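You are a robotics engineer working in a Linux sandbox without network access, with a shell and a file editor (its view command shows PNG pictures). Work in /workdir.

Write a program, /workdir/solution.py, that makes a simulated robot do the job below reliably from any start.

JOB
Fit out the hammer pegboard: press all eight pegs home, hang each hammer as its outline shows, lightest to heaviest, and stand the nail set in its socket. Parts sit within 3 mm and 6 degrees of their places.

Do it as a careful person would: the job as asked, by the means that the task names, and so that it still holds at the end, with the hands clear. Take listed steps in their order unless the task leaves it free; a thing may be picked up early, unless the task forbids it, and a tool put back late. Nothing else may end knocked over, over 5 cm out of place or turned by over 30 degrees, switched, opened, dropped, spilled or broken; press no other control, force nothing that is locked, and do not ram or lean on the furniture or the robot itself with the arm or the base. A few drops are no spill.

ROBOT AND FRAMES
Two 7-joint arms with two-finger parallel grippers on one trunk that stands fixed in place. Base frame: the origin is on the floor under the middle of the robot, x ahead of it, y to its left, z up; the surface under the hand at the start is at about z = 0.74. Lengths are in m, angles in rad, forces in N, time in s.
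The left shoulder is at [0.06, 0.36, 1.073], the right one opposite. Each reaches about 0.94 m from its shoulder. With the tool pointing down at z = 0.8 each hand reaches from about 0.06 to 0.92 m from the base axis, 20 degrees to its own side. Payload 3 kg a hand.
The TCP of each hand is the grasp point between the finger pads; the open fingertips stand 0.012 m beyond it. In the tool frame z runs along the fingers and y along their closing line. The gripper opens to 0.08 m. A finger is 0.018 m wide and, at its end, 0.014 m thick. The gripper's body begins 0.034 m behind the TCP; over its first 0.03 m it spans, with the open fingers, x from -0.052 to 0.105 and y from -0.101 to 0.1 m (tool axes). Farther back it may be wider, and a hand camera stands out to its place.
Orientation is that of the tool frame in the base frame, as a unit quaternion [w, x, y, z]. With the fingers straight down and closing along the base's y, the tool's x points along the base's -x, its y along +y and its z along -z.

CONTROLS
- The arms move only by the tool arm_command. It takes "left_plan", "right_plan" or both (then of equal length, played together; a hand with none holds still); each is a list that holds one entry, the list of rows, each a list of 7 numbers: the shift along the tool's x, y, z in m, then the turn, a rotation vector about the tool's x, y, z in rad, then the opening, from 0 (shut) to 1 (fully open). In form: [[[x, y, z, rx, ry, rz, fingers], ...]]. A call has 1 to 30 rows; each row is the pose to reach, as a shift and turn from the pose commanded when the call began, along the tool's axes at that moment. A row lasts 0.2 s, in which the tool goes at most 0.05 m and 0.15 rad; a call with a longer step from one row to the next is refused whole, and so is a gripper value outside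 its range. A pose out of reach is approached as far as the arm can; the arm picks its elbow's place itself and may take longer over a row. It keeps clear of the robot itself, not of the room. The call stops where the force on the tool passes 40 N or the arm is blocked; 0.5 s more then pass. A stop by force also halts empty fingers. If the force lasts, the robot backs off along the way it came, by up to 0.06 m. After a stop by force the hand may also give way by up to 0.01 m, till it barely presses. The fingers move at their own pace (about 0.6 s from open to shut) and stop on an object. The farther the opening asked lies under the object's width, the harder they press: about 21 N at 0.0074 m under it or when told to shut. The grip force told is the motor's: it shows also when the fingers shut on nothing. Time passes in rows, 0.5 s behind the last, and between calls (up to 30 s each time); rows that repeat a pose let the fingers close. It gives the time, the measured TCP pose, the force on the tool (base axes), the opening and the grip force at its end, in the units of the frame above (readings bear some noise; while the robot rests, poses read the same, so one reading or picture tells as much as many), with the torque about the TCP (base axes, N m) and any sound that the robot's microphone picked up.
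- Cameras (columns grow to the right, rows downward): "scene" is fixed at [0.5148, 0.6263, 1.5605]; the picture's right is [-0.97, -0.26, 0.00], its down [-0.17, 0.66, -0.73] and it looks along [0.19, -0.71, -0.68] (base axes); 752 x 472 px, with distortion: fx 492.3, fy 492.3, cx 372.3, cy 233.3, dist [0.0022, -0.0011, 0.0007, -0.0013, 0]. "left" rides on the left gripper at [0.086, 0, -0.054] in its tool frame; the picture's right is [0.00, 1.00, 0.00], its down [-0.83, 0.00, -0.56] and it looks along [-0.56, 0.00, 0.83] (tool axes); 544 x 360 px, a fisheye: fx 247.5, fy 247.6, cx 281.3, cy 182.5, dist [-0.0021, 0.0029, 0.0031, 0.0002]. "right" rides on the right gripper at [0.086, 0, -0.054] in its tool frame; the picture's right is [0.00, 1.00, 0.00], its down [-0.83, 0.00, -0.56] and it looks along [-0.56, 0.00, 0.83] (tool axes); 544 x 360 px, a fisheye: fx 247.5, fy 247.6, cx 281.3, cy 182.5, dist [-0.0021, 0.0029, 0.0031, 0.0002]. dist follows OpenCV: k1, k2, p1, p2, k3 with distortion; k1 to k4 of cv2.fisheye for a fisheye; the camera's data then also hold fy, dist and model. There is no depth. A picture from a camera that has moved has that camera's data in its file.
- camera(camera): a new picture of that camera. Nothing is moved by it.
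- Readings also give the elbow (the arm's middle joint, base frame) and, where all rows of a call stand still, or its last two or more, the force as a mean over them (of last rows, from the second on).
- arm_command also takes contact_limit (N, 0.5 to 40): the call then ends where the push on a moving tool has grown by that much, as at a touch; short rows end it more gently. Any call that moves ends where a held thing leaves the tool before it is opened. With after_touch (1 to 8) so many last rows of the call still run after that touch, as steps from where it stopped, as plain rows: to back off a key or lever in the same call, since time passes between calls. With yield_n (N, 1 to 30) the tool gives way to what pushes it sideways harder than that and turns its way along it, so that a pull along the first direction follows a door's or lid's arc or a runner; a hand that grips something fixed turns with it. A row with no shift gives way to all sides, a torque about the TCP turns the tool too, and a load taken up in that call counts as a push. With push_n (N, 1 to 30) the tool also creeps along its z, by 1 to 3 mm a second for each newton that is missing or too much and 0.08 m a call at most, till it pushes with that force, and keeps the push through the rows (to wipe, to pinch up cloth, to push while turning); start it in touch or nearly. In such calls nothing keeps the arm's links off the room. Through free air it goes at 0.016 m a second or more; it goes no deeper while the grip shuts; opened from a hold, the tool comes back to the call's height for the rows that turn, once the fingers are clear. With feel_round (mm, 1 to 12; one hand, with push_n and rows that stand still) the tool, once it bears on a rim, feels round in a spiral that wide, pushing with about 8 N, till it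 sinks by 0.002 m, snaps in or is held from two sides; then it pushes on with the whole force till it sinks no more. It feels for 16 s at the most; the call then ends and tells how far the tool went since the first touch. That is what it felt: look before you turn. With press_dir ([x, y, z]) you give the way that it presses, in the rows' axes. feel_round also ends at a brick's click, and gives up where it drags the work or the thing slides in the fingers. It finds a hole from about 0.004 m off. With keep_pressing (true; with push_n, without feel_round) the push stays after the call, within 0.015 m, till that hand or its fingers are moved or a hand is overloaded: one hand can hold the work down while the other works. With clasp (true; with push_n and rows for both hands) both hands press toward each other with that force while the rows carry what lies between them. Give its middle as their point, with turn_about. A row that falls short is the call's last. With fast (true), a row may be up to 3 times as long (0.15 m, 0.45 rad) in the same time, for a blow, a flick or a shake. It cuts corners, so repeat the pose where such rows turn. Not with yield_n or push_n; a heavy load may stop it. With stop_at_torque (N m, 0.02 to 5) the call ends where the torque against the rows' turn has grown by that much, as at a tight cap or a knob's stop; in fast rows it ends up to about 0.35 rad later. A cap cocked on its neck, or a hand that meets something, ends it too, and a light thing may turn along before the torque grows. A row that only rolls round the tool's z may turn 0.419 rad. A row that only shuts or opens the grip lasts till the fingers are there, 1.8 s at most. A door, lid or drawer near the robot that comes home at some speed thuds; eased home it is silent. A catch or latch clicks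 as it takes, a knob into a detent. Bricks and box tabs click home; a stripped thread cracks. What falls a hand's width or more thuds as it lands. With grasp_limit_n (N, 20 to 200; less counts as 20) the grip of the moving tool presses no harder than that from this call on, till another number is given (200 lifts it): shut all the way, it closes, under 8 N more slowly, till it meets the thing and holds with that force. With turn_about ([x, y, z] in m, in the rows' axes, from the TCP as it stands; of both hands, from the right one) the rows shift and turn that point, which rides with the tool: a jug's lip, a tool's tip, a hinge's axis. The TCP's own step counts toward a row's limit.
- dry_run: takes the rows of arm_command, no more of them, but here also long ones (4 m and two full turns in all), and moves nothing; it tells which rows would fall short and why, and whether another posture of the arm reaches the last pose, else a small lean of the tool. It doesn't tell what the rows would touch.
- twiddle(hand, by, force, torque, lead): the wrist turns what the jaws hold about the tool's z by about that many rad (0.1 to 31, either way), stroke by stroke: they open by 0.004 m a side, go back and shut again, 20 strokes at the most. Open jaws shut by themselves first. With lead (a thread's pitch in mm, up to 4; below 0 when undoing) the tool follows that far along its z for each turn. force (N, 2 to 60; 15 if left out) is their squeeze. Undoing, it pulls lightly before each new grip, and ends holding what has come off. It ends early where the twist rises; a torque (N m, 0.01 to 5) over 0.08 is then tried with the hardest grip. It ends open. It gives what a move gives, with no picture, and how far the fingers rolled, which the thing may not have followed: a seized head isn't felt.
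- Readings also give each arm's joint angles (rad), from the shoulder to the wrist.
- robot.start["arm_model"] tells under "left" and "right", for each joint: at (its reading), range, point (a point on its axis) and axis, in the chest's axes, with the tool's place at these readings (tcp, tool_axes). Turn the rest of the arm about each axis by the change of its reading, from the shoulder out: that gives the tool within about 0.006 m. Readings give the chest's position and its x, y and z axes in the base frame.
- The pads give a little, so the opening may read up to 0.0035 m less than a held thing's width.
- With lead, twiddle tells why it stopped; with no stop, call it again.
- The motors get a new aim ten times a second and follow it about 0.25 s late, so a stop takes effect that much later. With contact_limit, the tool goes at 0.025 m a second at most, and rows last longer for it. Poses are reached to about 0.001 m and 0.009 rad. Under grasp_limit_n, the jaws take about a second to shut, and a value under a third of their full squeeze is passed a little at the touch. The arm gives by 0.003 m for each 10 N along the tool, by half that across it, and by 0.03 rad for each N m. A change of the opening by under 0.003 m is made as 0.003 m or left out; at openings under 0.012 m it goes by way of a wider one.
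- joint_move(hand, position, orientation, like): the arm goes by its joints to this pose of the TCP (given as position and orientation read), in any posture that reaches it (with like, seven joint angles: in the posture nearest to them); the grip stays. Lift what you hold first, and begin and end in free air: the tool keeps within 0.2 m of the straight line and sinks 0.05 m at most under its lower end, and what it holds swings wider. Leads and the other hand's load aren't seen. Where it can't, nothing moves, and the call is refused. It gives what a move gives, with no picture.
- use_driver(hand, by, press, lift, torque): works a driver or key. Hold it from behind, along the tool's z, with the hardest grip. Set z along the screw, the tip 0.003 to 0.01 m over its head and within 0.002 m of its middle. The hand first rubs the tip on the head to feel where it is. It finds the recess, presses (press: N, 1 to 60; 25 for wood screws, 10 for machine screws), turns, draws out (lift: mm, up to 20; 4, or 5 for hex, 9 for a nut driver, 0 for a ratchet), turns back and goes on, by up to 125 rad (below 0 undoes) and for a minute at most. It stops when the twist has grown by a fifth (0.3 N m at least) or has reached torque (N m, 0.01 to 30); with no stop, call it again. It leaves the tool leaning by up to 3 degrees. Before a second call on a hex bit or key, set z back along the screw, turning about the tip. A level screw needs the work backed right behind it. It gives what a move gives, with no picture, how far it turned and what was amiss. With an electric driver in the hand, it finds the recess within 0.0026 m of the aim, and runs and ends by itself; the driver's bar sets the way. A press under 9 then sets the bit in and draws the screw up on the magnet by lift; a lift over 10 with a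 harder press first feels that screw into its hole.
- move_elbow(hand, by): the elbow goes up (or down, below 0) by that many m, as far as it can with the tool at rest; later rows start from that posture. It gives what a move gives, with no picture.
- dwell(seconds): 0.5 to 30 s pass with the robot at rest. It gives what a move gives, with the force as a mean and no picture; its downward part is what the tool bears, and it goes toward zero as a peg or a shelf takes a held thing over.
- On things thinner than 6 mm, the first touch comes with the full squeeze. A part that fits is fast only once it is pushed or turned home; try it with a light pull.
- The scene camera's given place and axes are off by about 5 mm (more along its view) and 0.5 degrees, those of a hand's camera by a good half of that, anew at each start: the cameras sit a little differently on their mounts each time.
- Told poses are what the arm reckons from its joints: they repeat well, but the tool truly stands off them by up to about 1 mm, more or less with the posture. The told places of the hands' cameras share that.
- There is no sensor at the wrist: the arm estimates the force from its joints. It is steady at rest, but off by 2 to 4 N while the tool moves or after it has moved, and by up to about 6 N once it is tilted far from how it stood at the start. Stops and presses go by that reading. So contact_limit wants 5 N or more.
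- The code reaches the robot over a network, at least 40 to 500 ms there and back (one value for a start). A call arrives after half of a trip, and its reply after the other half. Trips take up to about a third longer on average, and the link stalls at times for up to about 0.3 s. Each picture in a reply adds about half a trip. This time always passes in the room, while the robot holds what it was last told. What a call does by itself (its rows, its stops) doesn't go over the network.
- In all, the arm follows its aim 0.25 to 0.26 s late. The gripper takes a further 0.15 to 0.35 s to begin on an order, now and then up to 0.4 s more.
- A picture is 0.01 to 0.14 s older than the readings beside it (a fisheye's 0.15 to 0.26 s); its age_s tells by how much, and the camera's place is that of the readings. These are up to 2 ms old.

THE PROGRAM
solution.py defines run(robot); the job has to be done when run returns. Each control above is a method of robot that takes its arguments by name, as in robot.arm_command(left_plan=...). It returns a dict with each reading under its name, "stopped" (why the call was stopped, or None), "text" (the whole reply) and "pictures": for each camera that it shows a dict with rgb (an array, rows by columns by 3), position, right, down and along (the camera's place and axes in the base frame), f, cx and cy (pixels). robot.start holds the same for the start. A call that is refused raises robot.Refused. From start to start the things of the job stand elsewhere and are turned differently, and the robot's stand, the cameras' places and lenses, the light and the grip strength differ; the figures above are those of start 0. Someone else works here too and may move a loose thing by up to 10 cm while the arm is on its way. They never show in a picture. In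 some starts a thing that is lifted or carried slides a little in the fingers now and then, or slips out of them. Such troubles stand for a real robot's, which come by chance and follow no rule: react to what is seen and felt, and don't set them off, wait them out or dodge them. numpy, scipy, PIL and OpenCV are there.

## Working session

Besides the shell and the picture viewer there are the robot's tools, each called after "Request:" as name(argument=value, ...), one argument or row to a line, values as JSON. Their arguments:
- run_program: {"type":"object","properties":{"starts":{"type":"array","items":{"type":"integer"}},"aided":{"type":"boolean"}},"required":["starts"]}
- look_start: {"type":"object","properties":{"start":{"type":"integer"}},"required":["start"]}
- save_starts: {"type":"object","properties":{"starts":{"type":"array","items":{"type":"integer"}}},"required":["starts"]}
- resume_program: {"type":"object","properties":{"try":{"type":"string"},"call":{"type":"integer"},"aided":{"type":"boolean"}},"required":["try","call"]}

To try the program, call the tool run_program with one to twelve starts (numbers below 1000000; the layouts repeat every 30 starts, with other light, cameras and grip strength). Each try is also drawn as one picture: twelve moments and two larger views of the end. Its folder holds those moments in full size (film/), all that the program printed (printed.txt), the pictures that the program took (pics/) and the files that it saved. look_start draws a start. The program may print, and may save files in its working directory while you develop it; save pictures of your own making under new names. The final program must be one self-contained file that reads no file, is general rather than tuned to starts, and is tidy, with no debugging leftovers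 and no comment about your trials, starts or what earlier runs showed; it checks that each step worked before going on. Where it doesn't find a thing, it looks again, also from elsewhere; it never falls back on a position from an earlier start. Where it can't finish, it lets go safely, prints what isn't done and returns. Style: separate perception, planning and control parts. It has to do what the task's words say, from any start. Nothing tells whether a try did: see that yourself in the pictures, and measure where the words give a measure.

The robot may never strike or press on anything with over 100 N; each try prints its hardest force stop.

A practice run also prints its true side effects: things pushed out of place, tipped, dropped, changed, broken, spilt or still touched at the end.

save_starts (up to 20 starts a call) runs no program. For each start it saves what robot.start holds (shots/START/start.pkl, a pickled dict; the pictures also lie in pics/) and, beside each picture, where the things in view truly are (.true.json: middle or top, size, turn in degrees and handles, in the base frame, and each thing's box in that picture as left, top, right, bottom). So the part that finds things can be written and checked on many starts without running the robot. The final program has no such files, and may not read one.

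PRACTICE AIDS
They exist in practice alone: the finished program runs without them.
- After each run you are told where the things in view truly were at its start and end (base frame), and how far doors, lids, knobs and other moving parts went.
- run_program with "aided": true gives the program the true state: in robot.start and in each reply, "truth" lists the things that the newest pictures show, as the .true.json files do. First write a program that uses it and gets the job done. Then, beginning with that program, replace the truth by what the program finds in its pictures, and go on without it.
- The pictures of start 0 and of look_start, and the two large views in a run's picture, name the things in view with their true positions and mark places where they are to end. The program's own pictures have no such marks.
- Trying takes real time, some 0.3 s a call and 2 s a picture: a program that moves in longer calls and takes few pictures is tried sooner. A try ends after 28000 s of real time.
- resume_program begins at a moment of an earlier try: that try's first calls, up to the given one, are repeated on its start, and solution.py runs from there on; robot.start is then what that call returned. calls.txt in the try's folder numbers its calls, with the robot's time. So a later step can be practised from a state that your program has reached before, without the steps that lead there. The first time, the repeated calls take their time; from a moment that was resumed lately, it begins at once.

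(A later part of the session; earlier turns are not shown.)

```bash
cd /workdir && ls && wc -l src/* && cat dev/mk.sh && ls runs 2>/dev/null | tail -5; ls dev
```

```text
__pycache__
dev
pics
runs
shots
solution.py
src
start0
view
   78 src/a_geometry.py
  240 src/b_models.py
  405 src/c_perception.py
  281 src/d_planning.py
  265 src/e_passages.py
  145 src/f_control.py
  414 src/g_job.py
 1828 total
#!/bin/sh
cd /workdir; cat src/[a-z]_*.py > solution.py
[ "$1" = final ] || cat dev/hook.py >> solution.py
python3 -m py_compile solution.py && wc -l solution.py
023_start0
023_start11
023_start13
023_start5
023_start7
T.py
ba1.py
ba2.py
ba3.pkl
ba3.py
ba4.pkl
ba4.py
ba5.py
ba6.py
base.py
boardcams.pkl
cam.py
ds.py
e1.py
e2.py
e3.py
e4.py
e5.py
e6.py
e7.py
e8.py
ed.py
ev.py
ev1.py
ev2.py
ext1.py
ext2.py
ext3.py
fin.py
hook.py
kin.py
kinb.py
m1.py
m2.py
m3.py
m4.py
mk.sh
mkx.sh
mode
mont.py
p1.py
p2.py
p3.py
p4.py
p5.py
p6.py
p7.py
pp.py
prof.pkl
q1.py
q2.py
q3.py
q4.py
q5.py
q6.py
q7.py
r1.py
resume.py
s1.py
s2.py
s3.py
sb.sh
show.sh
src_013
src_014
src_015
src_018
src_020
startcams.pkl
sweep.py
t1.py
t2.py
v1.py
v2.py
w1.pkl
w1.py
w2.py
w3.py
w4.py
x_cal.py
x_drop.py
x_press.py
x_slip.py
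z1.py
z2.py
z3.py
z4.py
z5.pkl
z5.py
z6.py
z7.pkl
z7.py
```

```bash
cd /workdir && cat src/a_geometry.py src/b_models.py
```

```text
"""Fits out the hammer pegboard: presses the pegs home, hangs the hammers and stands the nail set.

The file has six parts: geometry, models, perception, planning, control and the job.
A pose is a 4 x 4 matrix. Tables of shapes are in mm, all else is in m, rad and N.
"""
from dataclasses import dataclass, replace
from heapq import merge
from itertools import cycle, product, repeat

import cv2
import numpy as np
from scipy.spatial.transform import Rotation

MM = 0.001


class Setback(Exception):
    """A step did not work; the job may look again and retry."""


class Slip(Setback):
    """A part has left the fingers."""


# ======================================================================================
# Geometry
# ======================================================================================

def shift(x=0.0, y=0.0, z=0.0):
    pose = np.eye(4)
    pose[:3, 3] = x, y, z
    return pose


def turn(x=0.0, y=0.0, z=0.0):
    pose = np.eye(4)
    pose[:3, :3] = cv2.Rodrigues(np.array([x, y, z], float))[0]
    return pose


def step(six):
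    """The pose made of a shift and a rotation vector."""
    return shift(*six[:3]) @ turn(*six[3:])


def step_between(start, end):
    """The shift and rotation vector that lead from one pose to another, in the axes of the first."""
    change = inv(start) @ end
    return np.r_[change[:3, 3], Rotation.from_matrix(change[:3, :3]).as_rotvec()]


def line(start, end, count):
    """Evenly spaced poses after start, up to end."""
    whole = step_between(start, end)
    return [start @ step(whole * (k + 1) / count) for k in range(count)]


def placed(pose, points):
    """Points given in a frame, in the axes that its pose (or each of many poses) is given in."""
    points = np.asarray(points, float)
    if pose.ndim == 2:
        return points @ pose[:3, :3].T + pose[:3, 3]
    return points @ pose[:, :3, :3].transpose(0, 2, 1) + pose[:, None, :3, 3]


def norm(vectors):
    return np.linalg.norm(vectors, axis=-1)


def distance(pose, other):
    return norm(pose[:3, 3] - other[:3, 3])


def is_upright(pose):
    return pose[2, 2] > 0.9


inv = np.linalg.inv


# ======================================================================================
# Models
#
# The board's frame stands on the table under the board's face, in line with the middle
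# of the peg rack: x into the board, y to the left, z up. A part's frame is at its top
# (head, knob or cap) with z pointing out of that top; a hanging hammer has the board's axes.
# ======================================================================================

class Shape:
    """A union of convex pieces, each spanning two neighbouring rings of a painted section."""

    def __init__(self, *sections):
        self.sections = sections
        self.pieces = [np.vstack(rings[k:k + 2]) for _, rings in sections for k in range(len(rings) - 1)]
        self.paints = [paint for paint, rings in sections for _ in range(len(rings) - 1)]
        self.points = np.vstack(self.pieces)


def oval(squareness):
    """A unit ring: a circle at squareness 2, more and more a square above that."""
    angle = np.linspace(0, 2 * np.pi, 16, endpoint=False)
    circle = np.c_[np.cos(angle), np.sin(angle)]
    return np.sign(circle) * np.abs(circle) ** (2 / squareness)


def rod(stations, flatten=1.0, squareness=2):
    """Rings along -z from (distance from the top, radius)."""
    ring = oval(squareness)
    return np.array([np.c_[ring * [flatten * radius, radius], np.full(len(ring), -depth)]
                     for depth, radius in stations]) * MM


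def bar(stations, squareness):
    """Rings along y from (y, top, bottom, half thickness)."""
    across, up = oval(squareness).T
    return np.array([np.c_[across * half, np.full(len(up), y), (up * (bottom - top) - top - bottom) / 2]
                     for y, top, bottom, half in stations]) * MM


def block(*stations):
    """Oblong rings along z from (z, x from, x to, y from, y to)."""
    return np.array([[(x0, y0, z), (x1, y0, z), (x1, y1, z), (x0, y1, z)] for z, x0, x1, y0, y1 in stations]) * MM


def skin(rings, spacing):
    """Points over the sides of a section, about a spacing apart."""
    patches = []
    for near, far in zip(rings, rings[1:]):
        for ring in np.linspace(near, far, 2 + int(norm(far - near).max() / spacing)):
            patches += [np.linspace(a, b, 1 + int(norm(b - a) / spacing), endpoint=False)
                        for a, b in zip(ring, np.roll(ring, 1, axis=0))]
    points = np.vstack(patches)
    return points[np.unique(np.round(points / (spacing / 2)), axis=0, return_index=True)[1]]


@dataclass(eq=False)
class Kind:
    """What is known of a part before it is seen."""
    name: str
    shape: Shape
    badge: str            # the paint that gives it away
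    length: float
    width: float          # where it is gripped
    rest_height: float    # of its axis, lying on a top
    balance: float        # distance of the centre of mass from the top
    home: np.ndarray = None    # in the board's frame

    def __post_init__(self):
        self.skin = np.vstack([skin(rings, 6 * MM) for _, rings in self.shape.sections])

    def span(self, grasp):
        """How far apart the pads are when they hold it, from the sides or end to end."""
        return self.length if abs(grasp[2, 1]) > 0.9 else self.width


def hammer_kind(name, colour, y, balance, head, handle):
    shape = Shape(*[("steel", rings) for rings in head], ("ash", handle[:4]), (colour, handle[3:]))
    half, _, _ = shape.points.max(0)
    return Kind(name, shape, colour, -handle[-1, 0, 2], 2 * handle[2, :, 1].max(), half, balance * MM,
                shift(-COLLAR - half - 2 * MM, y * MM, 290 * MM))


COLLAR = 3 * MM
HAMMERS = [
    hammer_kind("4 oz tack hammer", "yellow", 199.3, 59, [
        bar([(42.6, 6.2, 11.8, 2.8), (41.2, 4.4, 13.3, 4), (24.3, 2, 16.8, 6.1), (10.3, 0.5, 18.4, 9),
             (-2.1, 0, 18.2, 9.1), (-13.6, 0.1, 17.6, 8.6), (-34.3, 1.8, 15.5, 6.6), (-35, 3.3, 14.3, 5.7)], 4.1)],
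        rod([(15, 8.7), (45, 7.8), (73, 7.1), (112.2, 8.9), (175, 9.2), (222, 10.2), (225, 8.8)], 0.8, 2.6)),
    hammer_kind("8 oz curved claw hammer", "green", 86.3, 72, [
        bar([(48.2, 4.9, 21.1, 8.9), (46.6, 0.9, 24, 11.6), (36, 0.7, 23.8, 11.6), (31.1, 3.4, 20.1, 8.5),
             (25.1, 4.1, 18.5, 7.6), (10, 3.5, 20.6, 9.4)], 2),
        rod([(0, 9.5), (1.8, 12.6), (35.9, 13.7), (36.5, 12.1)], 0.73, 3.8),
        bar([(-3.4, -0.2, 20, 9.5), (-9.3, 0.5, 20.3, 9.2), (-18, 3.5, 20.4, 9.8), (-25.4, 8, 23.8, 10.5),
             (-33.2, 15.5, 30.7, 10.6), (-41, 28.4, 40.1, 10.7), (-47.3, 45.6, 49.1, 10.8)], 5.8)],
        rod([(35, 11.3), (57, 10.3), (79, 9.4), (125, 11.6), (200, 12.2), (245.7, 13.9), (250, 12.5)], 0.74, 2.9)),
    hammer_kind("12 oz straight claw hammer", "black", -53.7, 63, [
        bar([(60.3, 4.6, 24, 10.1), (58.8, 1.1, 27.4, 13.2), (36.7, 0.7, 27.4, 13.2), (31.4, 4, 25, 10.3),
             (24.6, 6.1, 23.7, 9), (11.1, 2.2, 26.6, 11.9)], 2.1),
        rod([(0.2, 10.9), (0.6, 12.7), (37.7, 15.3), (38.2, 13.3)], 0.7, 4.5),
        bar([(-3.5, 0, 17.8, 10.8), (-13.7, 0.6, 18.3, 10.2), (-26.5, 4.1, 17.6, 11.1), (-38.7, 8.6, 19.4, 11),
             (-51.7, 15.9, 22.9, 11.1), (-63.2, 24.7, 26.1, 11)], 5.9)],
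        rod([(36, 11.9), (60, 10.5), (85, 9.7), (128.6, 12), (208, 12.7), (253.8, 14.3), (258, 12.9)], 0.77, 2.8)),
    hammer_kind("16 oz cross peen hammer", "white", -177.6, 53, [
        bar([(33, 6.7, 28.8, 11.6), (30.9, 3.3, 32.7, 14), (22.9, 1.3, 34, 14.9), (3.2, 0, 34, 16.1),
             (-15.2, 0.3, 34.3, 16), (-25.6, 5.9, 33.8, 14.7), (-34, 12.9, 31.8, 13.7), (-37, 16.6, 28.6, 11.7)], 3.4)],
        rod([(30, 11.5), (52, 10.4), (74, 9.3), (120.8, 11.7), (192, 12.4), (236.1, 13.9), (240, 11.9)], 0.78, 2.6)),
]
PEG = Kind("peg", Shape(("walnut", rod([(0, 6), (3, 8.9), (10.6, 8.9)])), ("walnut", rod([(9, 4.8), (56, 4.8)])),
                        ("walnut", rod([(55, 8.9), (58, 8.9)])), ("walnut", rod([(57, 5.7), (71, 5.7), (72, 4.8)]))),
           "walnut", 72 * MM, 10 * MM, 9 * MM, 32 * MM)
SEATED_PEG = Shape(*PEG.shape.sections[:3])
PEG_STANDS_OUT = 58 * MM
NAIL_SET = Kind("nail set", Shape(("red", rod([(0, 5.4), (20.5, 5.4)], squareness=12)),
                                  ("steel", rod([(20, 3.85), (81.5, 3.85), (104, 1.1)]))),
                "red", 104 * MM, 11 * MM, 5 * MM, 40 * MM, shift(-30 * MM, -243.4 * MM, 189 * MM))

SHOWN_AT_HOME = {PEG: SEATED_PEG, NAIL_SET: Shape(NAIL_SET.shape.sections[0], ("steel", rod([(20, 3.85), (53, 3.85)])))}

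# Each paint as the logarithm of its colour over the table's: brightness, red-green, yellow-blue.
TINTS = {"yellow": (0.04, 0.04, 0.86), "green": (-0.27, -0.57, -0.26), "black": (-0.62, -0.12, -0.3),
         "white": (0.58, -0.12, -0.26), "ash": (0.09, 0.08, 0.19), "steel": (-0.5, -0.05, -0.19),
         "red": (-0.31, 0.67, 0.25), "walnut": (-0.55, 0.16, 0.08)}

HOLES = np.array([(0, 220.9, 267.9), (0, 178.8, 268), (0, 110.6, 266.2), (0, 63.6, 261.8), (0, -28.6, 260.9),
                  (0, -77.7, 267.3), (0, -154.1, 251.6), (0, -200.2, 251.5)]) * MM
PEG_HOMES = [shift(*hole) @ turn(y=-np.pi / 2) @ shift(z=PEG_STANDS_OUT) for hole in HOLES]
RACK_PLACES = [shift((-248 + 42 * row) * MM, side * MM, 78 * MM) for side in (24, -24) for row in range(4)]
SPINS = np.array([turn(z=angle) for angle in np.radians(np.arange(0, 360, 45))])
LEANS_IN_RACK = [np.eye(4), *shift(z=-60 * MM) @ SPINS @ turn(x=0.25) @ shift(z=63 * MM)]
SOCKET = block((77.6, -44.8, 0, -261, -227.5), (135, -44.8, 0, -261, -227.5))
SOCKET_TOP = SOCKET[..., 2].max()

# What shows on the board's face: the painted outlines, the holes and the socket.
BOARD = Shape(*[("outline", placed(kind.home, rings) * [0, 1, 1])
                for kind in HAMMERS for _, rings in kind.shape.sections],
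              *[("hole", hole + rod([(0, 5.9)] * 2)[..., ::-1]) for hole in HOLES], ("socket", SOCKET))

TABLE_HEIGHT = 0.74
FURNITURE = {
    "table": block((-60, -355, 22, -1100, 395), (0, -355, 22, -1100, 395)),
    "socket": SOCKET,
    "rack": block((0, -266, -104, -40, 40), (20, -266, -104, -40, 40)),
    "rack's tie": block((0, -104, 0, -40, 40), (12, -104, 0, -40, 40)),
    "rack's foot": block((0, -266, -104, -55, 55), (4, -266, -104, -55, 55)),
    "wall": block((-700, 20, 200, -1500, 1500), (1200, 20, 200, -1500, 1500)),
    "board": block((0, 0, 22, -277, 265), (345, 0, 22, -277, 265)),
    "cradle": block((0, -214, -157, -381, -358), (18, -214, -157, -381, -358)),
    "other work": block((0, -310, 0, -1100, -470), (35, -310, 0, -1100, -470)),
    "other tools": block((0, -330, 0, -1100, -640), (150, -330, 0, -1100, -640)),
    "poster": block((0, -80, 22, -1100, -495), (330, -80, 22, -1100, -495)),
}
# The heights at which things lie on the furniture.
TOPS = {"table": 0.0, "rack": 20 * MM, "rack's tie": 12 * MM, "rack's foot": 4 * MM, "cradle": 11 * MM}
ROBOT_STAND = block((0, -400, 200, -550, 550), (750, -400, 200, -550, 550))
ARM_BASE = block((-340, -90, 90, -90, 90), (90, -90, 90, -90, 90))

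# The dark finger pads of the open hand as its camera sees them, in the tool's frame.
PAD_RIM = np.array([(8, 49.9, 10.7), (8, 38.6, 10.5), (-1, 38, 9.4), (-6, 39.1, 8.1), (-10, 40.6, -4.2),
                    (-10, 49.3, -4.1), (8, 49.6, -4.6)]) * MM
PADS = Shape(*[("pad", [PAD_RIM * [1, side, 1]] * 2) for side in (1, -1)])

CAMERA_PLACE, CAMERA_ALONG = np.array([(0.086, 0, -0.054), (-0.56, 0, 0.83)])
FULL_OPENING = 0.08
PALM_DEPTH = 34 * MM
FINGER = block((12, -9, 9, 0, 13), (-5, -9, 9, 0, 15), (-22, -10.5, 10.5, 0, 26), (-34, -10.5, 10.5, 0, 26))
HAND_BODY = [block((-34, 0, 0, -80, 80), (-34, -21, 21, -101, 101), (-60, -26, 26, -103, 103),
                   (-100, -32, 32, -95, 95), (-135, -42, 42, -90, 90)),
             block((-47, -52, -22, -32, 32), (-85, -52, -22, -32, 32)),
             block((-47, 88, 100, -18, 18), (-68, 72, 114, -18, 18), (-90, 30, 100, -18, 18))]
PALM_EDGE = Shape(*[("hand", block((-34, -21, 21, y, y + 26), (-50, -24, 24, y, y + 26)))
                    for y in range(-104, 104, 26)])


def fingers(points, opening):
    """Points of one finger, for both fingers at an opening."""
    return [(points + [0, opening / 2, 0]) * [1, side, 1] for side in (1, -1)]


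FINGER_SKIN = skin(FINGER, 6 * MM)
BODY_SKIN = np.vstack([skin(rings, 11 * MM) for rings in HAND_BODY])


def hand_points(opening):
    return np.vstack([BODY_SKIN] + fingers(FINGER_SKIN, opening))


@dataclass(eq=False)
class Part:
    kind: Kind
    pose: np.ndarray = None    # in the base frame; None while it is held or lost
    home: np.ndarray = None    # in the board's frame, once it has been put there
    done: bool = False         # seen to sit there as it should
    placings: int = 0          # how often it has been put there

    @property
    def shape(self):
        """As much of it as shows."""
        return self.kind.shape if self.home is None else SHOWN_AT_HOME.get(self.kind, self.kind.shape)

    def lose(self):
        self.pose, self.home, self.done = None, None, False


LYING = turn(y=np.pi / 2)


def top_under(points):
    """The heights of what things lie on at these points of the board's frame."""
    heights = np.zeros(np.shape(points)[:-1])
    for name, height in TOPS.items():
        corners = FURNITURE[name][0, :, :2]
        over = (points[..., :2] > corners.min(0)) & (points[..., :2] < corners.max(0))
        heights = np.maximum(heights, height * over.all(-1))
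    return heights


def laid_down(board, kind, pose):
    """The pose of a part that lies at rest with the place and heading of this one; a hammer's handle slopes."""
    bearing = shift(z=-0.015 if kind in HAMMERS else -kind.balance)
    local = inv(board) @ pose @ bearing
    level = shift(*local[:2, 3], top_under(local[:3, 3]) + kind.rest_height) @ turn(z=np.arctan2(*local[1::-1, 2]))
    handle = placed(inv(bearing), kind.skin[kind.skin[:, 2] < -0.05])
    spots = placed(level @ LYING, handle)
    slope = ((spots[:, 2] - top_under(spots)) / -handle[:, 2]).min() if kind in HAMMERS else 0
    return board @ level @ LYING @ turn(y=-max(slope, -0.15)) @ inv(bearing)


@dataclass
class Scene:
    board: np.ndarray
    parts: list

    def standing(self, without=()):
        return [part for part in self.parts if part.pose is not None and part not in without]

    def free_rack_places(self):
        places = [self.board @ place for place in RACK_PLACES]
        return [place for place in places if all(distance(place, part.pose) > 0.021 for part in self.standing())]
```

```bash
cd /workdir && cat src/c_perception.py
```

```text
# ======================================================================================
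# Perception
# ======================================================================================

# From red, green and blue to brightness, red against green, and yellow against blue.
OPPONENT = np.array([[1 / 3, 1 / 3, 1 / 3], [1.5, -1.5, 0], [0.6, 0.6, -1.2]], np.float32)


def told_camera_pose(picture):
    pose = shift(*picture["position"])
    axes = np.array([picture["right"], picture["down"], picture["along"]]).T
    pose[:3, :3] = Rotation.from_matrix(axes).as_matrix()
    return pose


def sample(image, pixels):
    grid = np.asarray(pixels, np.float32).reshape(-1, pixels.shape[-2], 2)
    values = cv2.remap(image, grid, None, cv2.INTER_LINEAR)
    return values.reshape(pixels.shape[:-1] + image.shape[2:])


class View:
    """A picture with its lens, its pose, and a mask of where nothing known is in the way."""

    def __init__(self, picture, pose):
        self.pose = pose
        self.rgb = np.asarray(picture["rgb"], np.float32)
        self.colour = cv2.GaussianBlur(self.rgb, (0, 0), 0.6) @ OPPONENT.T
        self.focus = np.array([picture["f"], picture.get("fy", picture["f"])])
        self.centre = np.array([picture["cx"], picture["cy"]])
        self.dist = np.r_[picture.get("dist", []), np.zeros(5)]
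        self.fisheye = picture.get("model") == "fisheye"
        rows, columns = np.indices(self.rgb.shape[:2])
        self.free = np.zeros(rows.shape, np.uint8)
        self.fingers = self.free.copy()
        self.free[2:-2, 2:-2] = 1
        if self.fisheye:
            self.free[np.hypot(columns - self.centre[0], rows - self.centre[1]) > 1.06 * self.focus[0]] = 0

    def lens(self, points):
        """Pixels of points given in the camera's axes."""
        flat, depth, k = points[..., :2], points[..., 2:], self.dist
        if self.fisheye:
            radius = norm(flat)[..., None] + 1e-12
            angle = np.minimum(np.arctan2(radius, depth), 1.6)
            a2 = angle ** 2
            bent = flat / radius * angle * (1 + a2 * (k[0] + a2 * (k[1] + a2 * (k[2] + a2 * k[3]))))
        else:
            flat = np.clip(flat / np.maximum(depth, 1e-6), -2, 2)
            r2 = (flat ** 2).sum(-1, keepdims=True)
            skew = np.array([k[3], k[2]])
            bent = flat * (1 + r2 * (k[0] + r2 * (k[1] + r2 * k[4])) + 2 * (flat @ skew)[..., None]) + r2 * skew
        return bent * self.focus + self.centre

    def pixels(self, points):
        return self.lens(placed(inv(self.pose), points))

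    def cover(self, shape, pose, margin=0):
        """A mask of the pixels that a shape covers."""
        mask = np.zeros_like(self.free)
        for piece in shape.pieces:
            hull = cv2.convexHull(np.int32(self.pixels(placed(pose, piece)) * 16))
            cv2.fillConvexPoly(mask, hull, 1, shift=4)
        return cv2.dilate(mask, np.ones((2 * margin + 1,) * 2, np.uint8))

    def screened(self, parts):
        """A mask of what the hand, the thing in it and these parts hide."""
        mask = self.fingers.copy()
        for part in parts:
            mask |= self.cover(part.shape, part.pose, 3)
        return mask

    def range_to(self, shape, pose):
        return norm(placed(pose, shape.points.mean(0)) - self.pose[:3, 3])


def silhouette(view, shape, pose):
    """Points along a shape's outline in a view: in its own frame, as pixels, their outward normals, their paints."""
    to_camera = inv(view.pose) @ pose
    fine = np.zeros(np.multiply(view.free.shape, 2), np.uint8)
    starts, ends, paints = [], [], []
    for piece, paint in zip(shape.pieces, shape.paints):
        pixels = view.lens(placed(to_camera, piece))
        hull = cv2.convexHull(np.float32(pixels), returnPoints=False)[:, 0]
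        cv2.fillConvexPoly(fine, np.int32(pixels[hull] * 32), 1, shift=4)
        starts.append(piece[hull])
        ends.append(piece[np.roll(hull, -1)])
        paints += [paint] * len(hull)
    starts, ends = np.vstack(starts), np.vstack(ends)
    spans = view.lens(placed(to_camera, ends)) - view.lens(placed(to_camera, starts))
    lengths = norm(spans) + 1e-9
    total = np.cumsum(lengths)
    marks = np.arange(1e-3, total[-1], max(2.0, total[-1] / 4000))
    edge = np.searchsorted(total, marks)
    points = ends[edge] + (starts - ends)[edge] * ((total[edge] - marks) / lengths[edge])[:, None]
    pixels = view.lens(placed(to_camera, points))
    normals = spans[edge][:, ::-1] * [1, -1] / lengths[edge, None]
    keep = sample(fine, 2 * (pixels + 1.2 * normals)) == 0
    return points[keep], pixels[keep], normals[keep], np.array(paints)[edge[keep]]


class Trace:
    """The edges that a view shows near the outline of a shape."""

    def __init__(self, view, shape, covered, pose, reach):
        self.view = view
        points, pixels, normals, paints = silhouette(view, shape, pose)
        free = np.uint8(view.free > covered)
        self.outline_size = len(points)
        self.points, self.normals, self.paints = points[:0], normals[:0], paints[:0]
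        self.found, self.strength = pixels[:0], np.zeros(0)
        seen = (sample(free, pixels + 2 * normals) & sample(free, pixels - 2 * normals)) > 0
        if seen.any():
            self.points, self.normals, self.paints = points[seen], normals[seen], paints[seen]
            self._seek(pixels[seen], reach, free)

    def _seek(self, pixels, reach, free):
        """Along each normal, takes the sharp change of colour that has the shape's own paint on its inner side."""
        offsets = np.arange(-reach - 2.5, reach + 2.51, 0.5)
        probes = pixels[:, None] + offsets[:, None] * self.normals[:, None]
        aside = (self.normals[:, ::-1] * [1, -1])[:, None]
        profile = np.mean([sample(self.view.colour, probes + k * aside) for k in (-1, 0, 1)], axis=0)
        level = profile[..., 0].mean(1)[:, None] + 15
        change = norm(profile[:, 4:] - profile[:, :-4]) / level
        own = sample(self.view.colour, pixels - 2.5 * self.normals)
        for paint in set(self.paints):
            own[self.paints == paint] = np.median(own[self.paints == paint], axis=0)
        unlike = norm((profile - own[:, None]) * [0.5, 1, 1]) / level
        inner, outer = unlike[:, :-10], unlike[:, 10:]
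        before, middle, after = change[:, 2:-4], change[:, 3:-3], change[:, 4:-2]
        offsets = offsets[5:-5]
        merit = (np.sqrt(middle) * (middle >= before) * (middle >= after) * sample(free, probes[:, 5:-5])
                 * (outer + 0.05) / (outer + inner + 0.1) * np.exp(-(offsets / reach) ** 2))
        at = np.arange(len(pixels)), merit.argmax(1)
        between = 0.25 * (after - before)[at] / np.maximum((2 * middle - before - after)[at], 1e-6)
        self.found = pixels + (offsets[at[1]] + np.clip(between, -0.25, 0.25))[:, None] * self.normals
        self.strength = np.clip(middle[at] / 0.12, 0, 1) ** 2 * (merit[at] > 0)

    def misfit(self, pose):
        return ((self.view.pixels(placed(pose, self.points)) - self.found) * self.normals).sum(1)


SEEN, SURE = 0.5, 0.72    # the support with which a fit is believed, and with which no better one is sought


@dataclass
class Fit:
    pose: np.ndarray
    support: float    # share of the visible outline that lies on an edge
    visible: float    # share of the outline that could be seen
    weakest: float = 0.0    # the support of the edges that face the way with the least of it


UNSEEN = Fit(None, 0.0, 0.0)


def fit_shape(sights, guess, slack, reach, pivot=np.eye(4)):
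    """Moves a rigid thing onto its edges; a sight is a view, a shape of the thing, and a mask of what hides that.

    slack tells how far the guess may be off, as a shift and turn in the frame pivot (given in the thing's own).
    """
    slack = np.array(slack, float)
    loose = np.flatnonzero(slack)
    amounts = np.zeros(len(loose))

    def pose_at(values):
        six = np.zeros(6)
        six[loose] = values * slack[loose]
        return guess @ pivot @ step(six) @ inv(pivot)

    def misfits(values):
        return np.concatenate([trace.misfit(pose_at(values)) for trace in traces])

    for span in np.round(np.r_[np.geomspace(reach, 2.5, 2 + int(reach) // 3), 2.5] * 2) / 2:
        traces = [Trace(*sight, pose_at(amounts), span) for sight in sights]
        if sum(len(trace.points) for trace in traces) < 12:
            return Fit(guess, 0.0, 0.0)
        strength = np.concatenate([trace.strength for trace in traces])
        errors = misfits(amounts)
        slopes = np.array([misfits(amounts + 0.01 * unit) - errors for unit in np.eye(len(loose))]).T / 0.01
        change = np.zeros(len(loose))
        for tolerance in np.geomspace(span, 0.28 * span, 6):
            weights = strength / (1 + ((errors + slopes @ change) / tolerance) ** 2) ** 2 / tolerance ** 2
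            weighted = slopes.T * weights
            change = -np.linalg.solve(weighted @ slopes + np.eye(len(loose)), weighted @ errors + amounts)
        amounts += change
    on_edge, ways = strength * (np.abs(misfits(amounts)) < 1.2), np.linspace(0, np.pi, 12, endpoint=False)
    facing = np.abs(np.vstack([trace.normals for trace in traces]) @ [np.cos(ways), np.sin(ways)]) + 1e-9
    return Fit(pose_at(amounts), on_edge.mean(), len(strength) / sum(trace.outline_size for trace in traces),
               (on_edge @ facing / facing.sum(0)).min())


def hand_view(picture, tool, mount, opening):
    """A hand camera's view; its mask leaves out the palm, and its fingers are noted apart."""
    view = View(picture, tool @ mount)
    view.free &= 1 - view.cover(PALM_EDGE, tool, 3)
    view.fingers = view.cover(Shape(*[("hand", rings) for rings in fingers(FINGER, opening)]), tool, 2)
    return view


def calibrate_mount(picture, told_mount):
    """Where a hand's camera sits on its tool, from the pads of the open hand if they show."""
    fit = fit_shape([(View(picture, np.eye(4)), PADS, 0)], inv(told_mount), [3 * MM] * 3 + [0.004] * 3, 20, told_mount)
    return inv(fit.pose) if fit.support > 0.6 else told_mount


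def search_board(views):
    """A rough pose of the board: where the red of the pictures best fills its painted handles."""
    on = np.array([placed(kind.home, (0, 0, -depth)) * [0, 1, 1] for kind in HAMMERS
                   for depth in np.linspace(0.01, kind.length - 0.01, 7)])
    points = np.vstack([on, on[np.arange(len(on)) % 7 > 0] + [0, 0.03, 0], on[np.arange(len(on)) % 7 > 0] - [0, 0.03, 0],
                        on[::7] + [0, 0, 0.025]])
    weights = np.where(np.arange(len(points)) < len(on), 1.0, -len(on) / (len(points) - len(on)))
    reds = [cv2.GaussianBlur(np.clip(2.5 * np.log((view.rgb[..., 0] + 5) / (view.rgb[..., 1] + 5)) - 0.8, 0, 1)
                             * (view.free > view.fingers), (0, 0), 1.5) for view in views]

    def best(xs, ys, yaws):
        poses = np.array([shift(x, y, TABLE_HEIGHT) @ turn(z=yaw) for x in xs for y in ys for yaw in yaws])
        spots = placed(poses, points)
        return poses[np.argmax(sum(sample(red, view.pixels(spots)) @ weights for view, red in zip(views, reds)))]

    rough = best(np.arange(0.7, 1.1, 0.012), np.arange(-0.4, 0.4, 0.01), [-0.15, 0, 0.15])
    near = np.linspace(-0.02, 0.02, 9)
    return best(rough[0, 3] + near, rough[1, 3] + near, np.linspace(-0.2, 0.2, 11))


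def fit_board(views, scene, slack, reach):
    """Fits the board's face together with the pegs that are seated in it."""
    pegs = [part for part in scene.standing() if part.kind is PEG and part.done]
    others = scene.standing(pegs)
    sights = [(view, BOARD, view.screened(pegs + others)) for view in views]
    if pegs:
        row = Shape(*[(paint, placed(peg.home, rings)) for peg in pegs for paint, rings in SEATED_PEG.sections])
        sights += [(view, row, view.screened(others)) for view in views]
    return fit_shape(sights, scene.board, [slack, slack, slack, 0.004, 0.004, slack * 2], reach, shift(z=0.2))


TINT_AXES = np.array([[1 / 3, 1 / 3, 1 / 3], [1, -1, 0], [0.5, 0.5, -1]], np.float32)
TINT_SCALE = np.array([0.35, 0.08, 0.15], np.float32)


def tints(view, board):
    """The view's colours measured against the table's own, or None if it shows too little of the table."""
    logs = np.log(cv2.GaussianBlur(view.rgb, (0, 0), 0.8) + 5) @ TINT_AXES.T
    pixels = view.pixels(placed(board, np.mgrid[-0.34:-0.02:0.01, -0.45:0.38:0.01, 0:1].reshape(3, -1).T))[None]
    seen = sample(np.uint8(view.free > view.fingers), pixels)[0] > 0
    return logs - np.median(sample(logs, pixels)[0][seen], axis=0) if seen.sum() > 200 else None


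def likeness(tint, paint):
    wanted = np.float32(TINTS[paint]) / TINT_SCALE
    return np.clip(1.15 - 1.3 * norm(tint / TINT_SCALE - wanted) / norm(wanted), 0, 1).astype(np.float32)


def search_lying(view, board, kind, top, covered):
    """Rough poses of a part that lies on this top: where its paints show and their surround doesn't."""
    tint, height = tints(view, board), TOPS[top]
    if tint is None:
        return []
    cell, corner = 3 * MM, np.array([-0.42, -0.64])
    grid = np.mgrid[0:148, 0:350].transpose(1, 2, 0) * cell + corner
    pixels = view.pixels(placed(board, np.dstack([grid, np.full(grid.shape[:2], height + kind.rest_height)])))
    free = sample(np.uint8(view.free > covered), pixels)
    maps = {paint: sample(likeness(tint, paint), pixels) * free for paint in set(kind.shape.paints)}

    probes = []
    for paint, rings in kind.shape.sections:
        middles = np.vstack([np.linspace(a, b, 1 + int(norm(b - a) / 0.012), endpoint=False)
                             for a, b in zip(rings.mean(1), rings.mean(1)[1:])])
        if abs(middles[:, 1]).max() > 0.01:
            middles = middles[abs(middles[:, 1]) < 0.03]
        probes.append((paint, middles, 1.0 if paint == kind.badge else 0.4))
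    badge = np.vstack([middles for paint, middles, _ in probes if paint == kind.badge])
    anchor = badge.mean(0)
    ends = np.array([badge[0] + [0, 0, 0.01], badge[-1] - [0, 0, 0.02]]).repeat(len(badge) // 3 + 1, axis=0)
    aside = [0, kind.width / 2 + 0.011, 0]
    probes = [probe for probe in probes if probe[0] != kind.badge] + [
        (kind.badge, badge, 1.0), (kind.badge, np.vstack([badge + aside, badge - aside, ends]), -1.0)]

    edges = FURNITURE[top][0, :, :2]
    over = ((grid > edges.min(0) - kind.length / 3) & (grid < edges.max(0) + kind.length / 3)).all(2)
    cells = np.argwhere((maps[kind.badge] > 0.35) & over)
    cells = cells[np.argsort(-maps[kind.badge][tuple(cells.T)])][::1 + len(cells) // 700]
    if not len(cells):
        return []
    headings = np.array([turn(z=angle) @ LYING @ shift(*-anchor) for angle in np.radians(np.arange(0, 360, 3))])
    scores = sum(weight * sample(maps[paint], (cells[:, None, None] + placed(headings, points)[..., :2] / cell)
                                 .reshape(len(cells), -1, 2)[..., ::-1]).reshape(len(cells), len(headings), -1).mean(2)
                 for paint, points, weight in probes)
    poses = []
    while len(poses) < 3 and scores.max() > 0.3:
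        at, heading = np.unravel_index(scores.argmax(), scores.shape)
        poses.append(board @ shift(*(cells[at] * cell + corner), height + kind.rest_height) @ headings[heading])
        scores[np.ix_(norm(cells - cells[at]) * cell < kind.length / 3,
                      headings[:, :3, 2] @ headings[heading, :3, 2] > 0)] = 0
    return poses


def best_fit(sights, guesses, slack, reach, pivot=np.eye(4)):
    """The fit from the first guess that leaves no doubt, else the best from all."""
    best = Fit(guesses[0], 0.0, 0.0)
    for guess in guesses:
        fit = fit_shape(sights, guess, slack, reach, pivot)
        best = max(best, fit, key=lambda fit: fit.support * (fit.visible > 0.15))
        if best.support > SURE:
            break
    return best


def sights_of(views, scene, part, pose):
    """A part in the views, hidden by the hand and by the parts that are nearer."""
    return [(view, part.shape, view.screened([
        other for other in scene.standing([part])
        if view.range_to(other.shape, other.pose) < view.range_to(part.shape, pose)])) for view in views]


NUDGES = np.array([shift(0, across * MM, along * MM) @ turn(x=angle) for along in range(-36, 37, 3)
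                   for across in range(-16, 17, 2) for angle in np.radians(np.arange(-9, 9.1, 1.5))])


def nudged(view, shape, covered, rough):
    """The pose near a rough one of a lying part at which the most of its outline runs along edges."""
    points, _, normals, _ = silhouette(view, shape, rough)
    every = slice(None, None, 1 + len(points) // 70)
    middle = shift(z=shape.points[:, 2].min() / 2)
    poses = rough @ middle @ NUDGES @ inv(middle)
    pixels, width = view.pixels(placed(poses, points[every])), max(1.5, 0.5 / view.range_to(shape, rough))
    blurred, free = cv2.GaussianBlur(view.colour, (0, 0), width / 2), np.uint8(view.free > covered)
    inner, outer = (sample(blurred, pixels + side * width * normals[every]) for side in (-1, 1))
    change = norm(outer - inner) / ((outer + inner)[..., 0] / 2 + 15)
    return poses[np.argmax(((np.sqrt(np.minimum(change, 0.5)) - 0.3) * sample(free, pixels)).sum(1))]


NEAR = 0.3    # the range within which a view tells how a part lies


def fit_resting(views, scene, part, guess, may_be_propped=True):
    """Fits a part that stands or lies on a top: flat on it if that will do, else propped up in any way.

    Any roll about its long axis is left out of the pose, since the hand takes it level.
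    """
    sights, middle = sights_of(views, scene, part, guess), shift(z=-part.kind.length / 2)
    span = min(view.range_to(part.shape, guess) for view in views)
    reach = np.clip(2.2 / span, 4, 12)
    if is_upright(guess):
        leaning = guess[2, 2] < 0.998
        return fit_shape(sights, guess, np.r_[0.005, 0.005, leaning * np.array([0.004, 0.1, 0.1, 0])], reach, middle)
    flat = fit_shape(sights, laid_down(scene.board, part.kind, guess), [0, 0.01, 0.01, 0.06, 0, 0], reach, middle)
    if flat.support > SURE or flat.visible < 0.5 or span > NEAR or not may_be_propped:
        return flat
    slack = [0.008, 0.01, 0.01, 0.06, 0.08, 0.1 * (part.kind in HAMMERS)]
    propped = best_fit(sights, [flat.pose, guess], slack, reach, middle)
    if propped.support < max(flat.support + 0.15, SURE):
        return flat
    return replace(propped, pose=propped.pose @ turn(z=np.arctan(propped.pose[2, 1] / propped.pose[2, 0])))


def search_resting(views, scene, part):
    """The best fit of a part that may be anywhere on the bench."""
    others, guesses = scene.standing([part]), []
    for view, top in product(views, ["table", "rack", "cradle" if part.kind is NAIL_SET else "rack's tie"]):
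        covered = view.screened(other for other in others if other.kind is part.kind or other.home is not None)
        for rough in search_lying(view, scene.board, part.kind, top, covered):
            guesses += [rough, nudged(*sights_of([view], scene, part, rough)[0], rough)]
    if part.kind is PEG:    # it looks much the same from either end, and it may have dropped back into the rack
        guesses += [guess @ shift(z=-PEG.length) @ turn(x=np.pi) for guess in guesses]
        guesses += [place @ lean for place in scene.free_rack_places() for lean in LEANS_IN_RACK]
    fits = [fit_resting(views, scene, part, guess, may_be_propped=False) for guess in guesses]
    best = max([fit for fit in fits if fit.visible > 0.4], key=lambda fit: fit.support + fit.weakest, default=UNSEEN)
    if 0 < best.support <= SURE:
        best = fit_resting(views, scene, part, best.pose)
    if part.kind is PEG and not (best.weakest > 0.68 and views[0].range_to(PEG.shape, best.pose) < 0.42):
        return UNSEEN    # shadows and rails have the long edges of a peg, but not its ends
    return best


def fit_held(view, tool, kind, grasp):
    """Fits a part between the pads, where it can have slid and pivoted."""
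    slips = sorted(product((0, 5, -5, 10, -10, 17, -17, 25, -25), (0, 0.12, -0.12, 0.3, -0.3, 0.5, -0.5)),
                   key=lambda slip: abs(slip[0]) + 40 * abs(slip[1]))
    guesses = [tool @ turn(y=pivot) @ inv(grasp) @ shift(z=slide * MM) for slide, pivot in slips]
    covered = 0 if abs(grasp[2, 2]) > 0.9 else view.fingers
    slack = [0.004, 0.0005, 0.004, 0.012, 0.12, 0.15] if kind in HAMMERS else [0.0015, 0.0005, 0.004, 0.012, 0.12, 0]
    return best_fit([(view, kind.shape, covered)], guesses, slack, 10, shift(*grasp[:3, 3]))


def fit_placed(view, scene, part, pose):
    """Fits a part that should be at home with this pose."""
    if part.kind is PEG:
        guesses, slack = [pose @ shift(z=out * MM) for out in (0, 4, 8)], [0.0005, 0.0005, 0.004, 0.01, 0.01, 0]
    elif part.kind is NAIL_SET:
        guesses, slack = [pose @ shift(z=out * MM) for out in (0, 6)], [0.001, 0.001, 0.004, 0.02, 0.02, 0.05]
    else:
        guesses, slack = [pose @ shift(x=-out * MM) for out in (0, 8, 18)], [0.004, 0.004, 0.004, 0.05, 0.02, 0.2]
    return best_fit(sights_of([view], scene, part, pose), guesses, slack, 8)


def misplacement(kind, home, pose):
    """How far a part is off its home, where 1 is what the job allows. A hammer has some play along its pegs."""
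    spots = np.outer([0, -kind.length / 2], [0, 0, 1])
    shifts = (placed(inv(home) @ pose, spots) - spots) * [0.4 if kind in HAMMERS else 1, 1, 1]
    turns = step_between(home, pose)[3:] * [1, 1, 0.7 * (kind in HAMMERS)]
    return max(norm(shifts).max() / (3 * MM), norm(turns) / np.radians(6))
```

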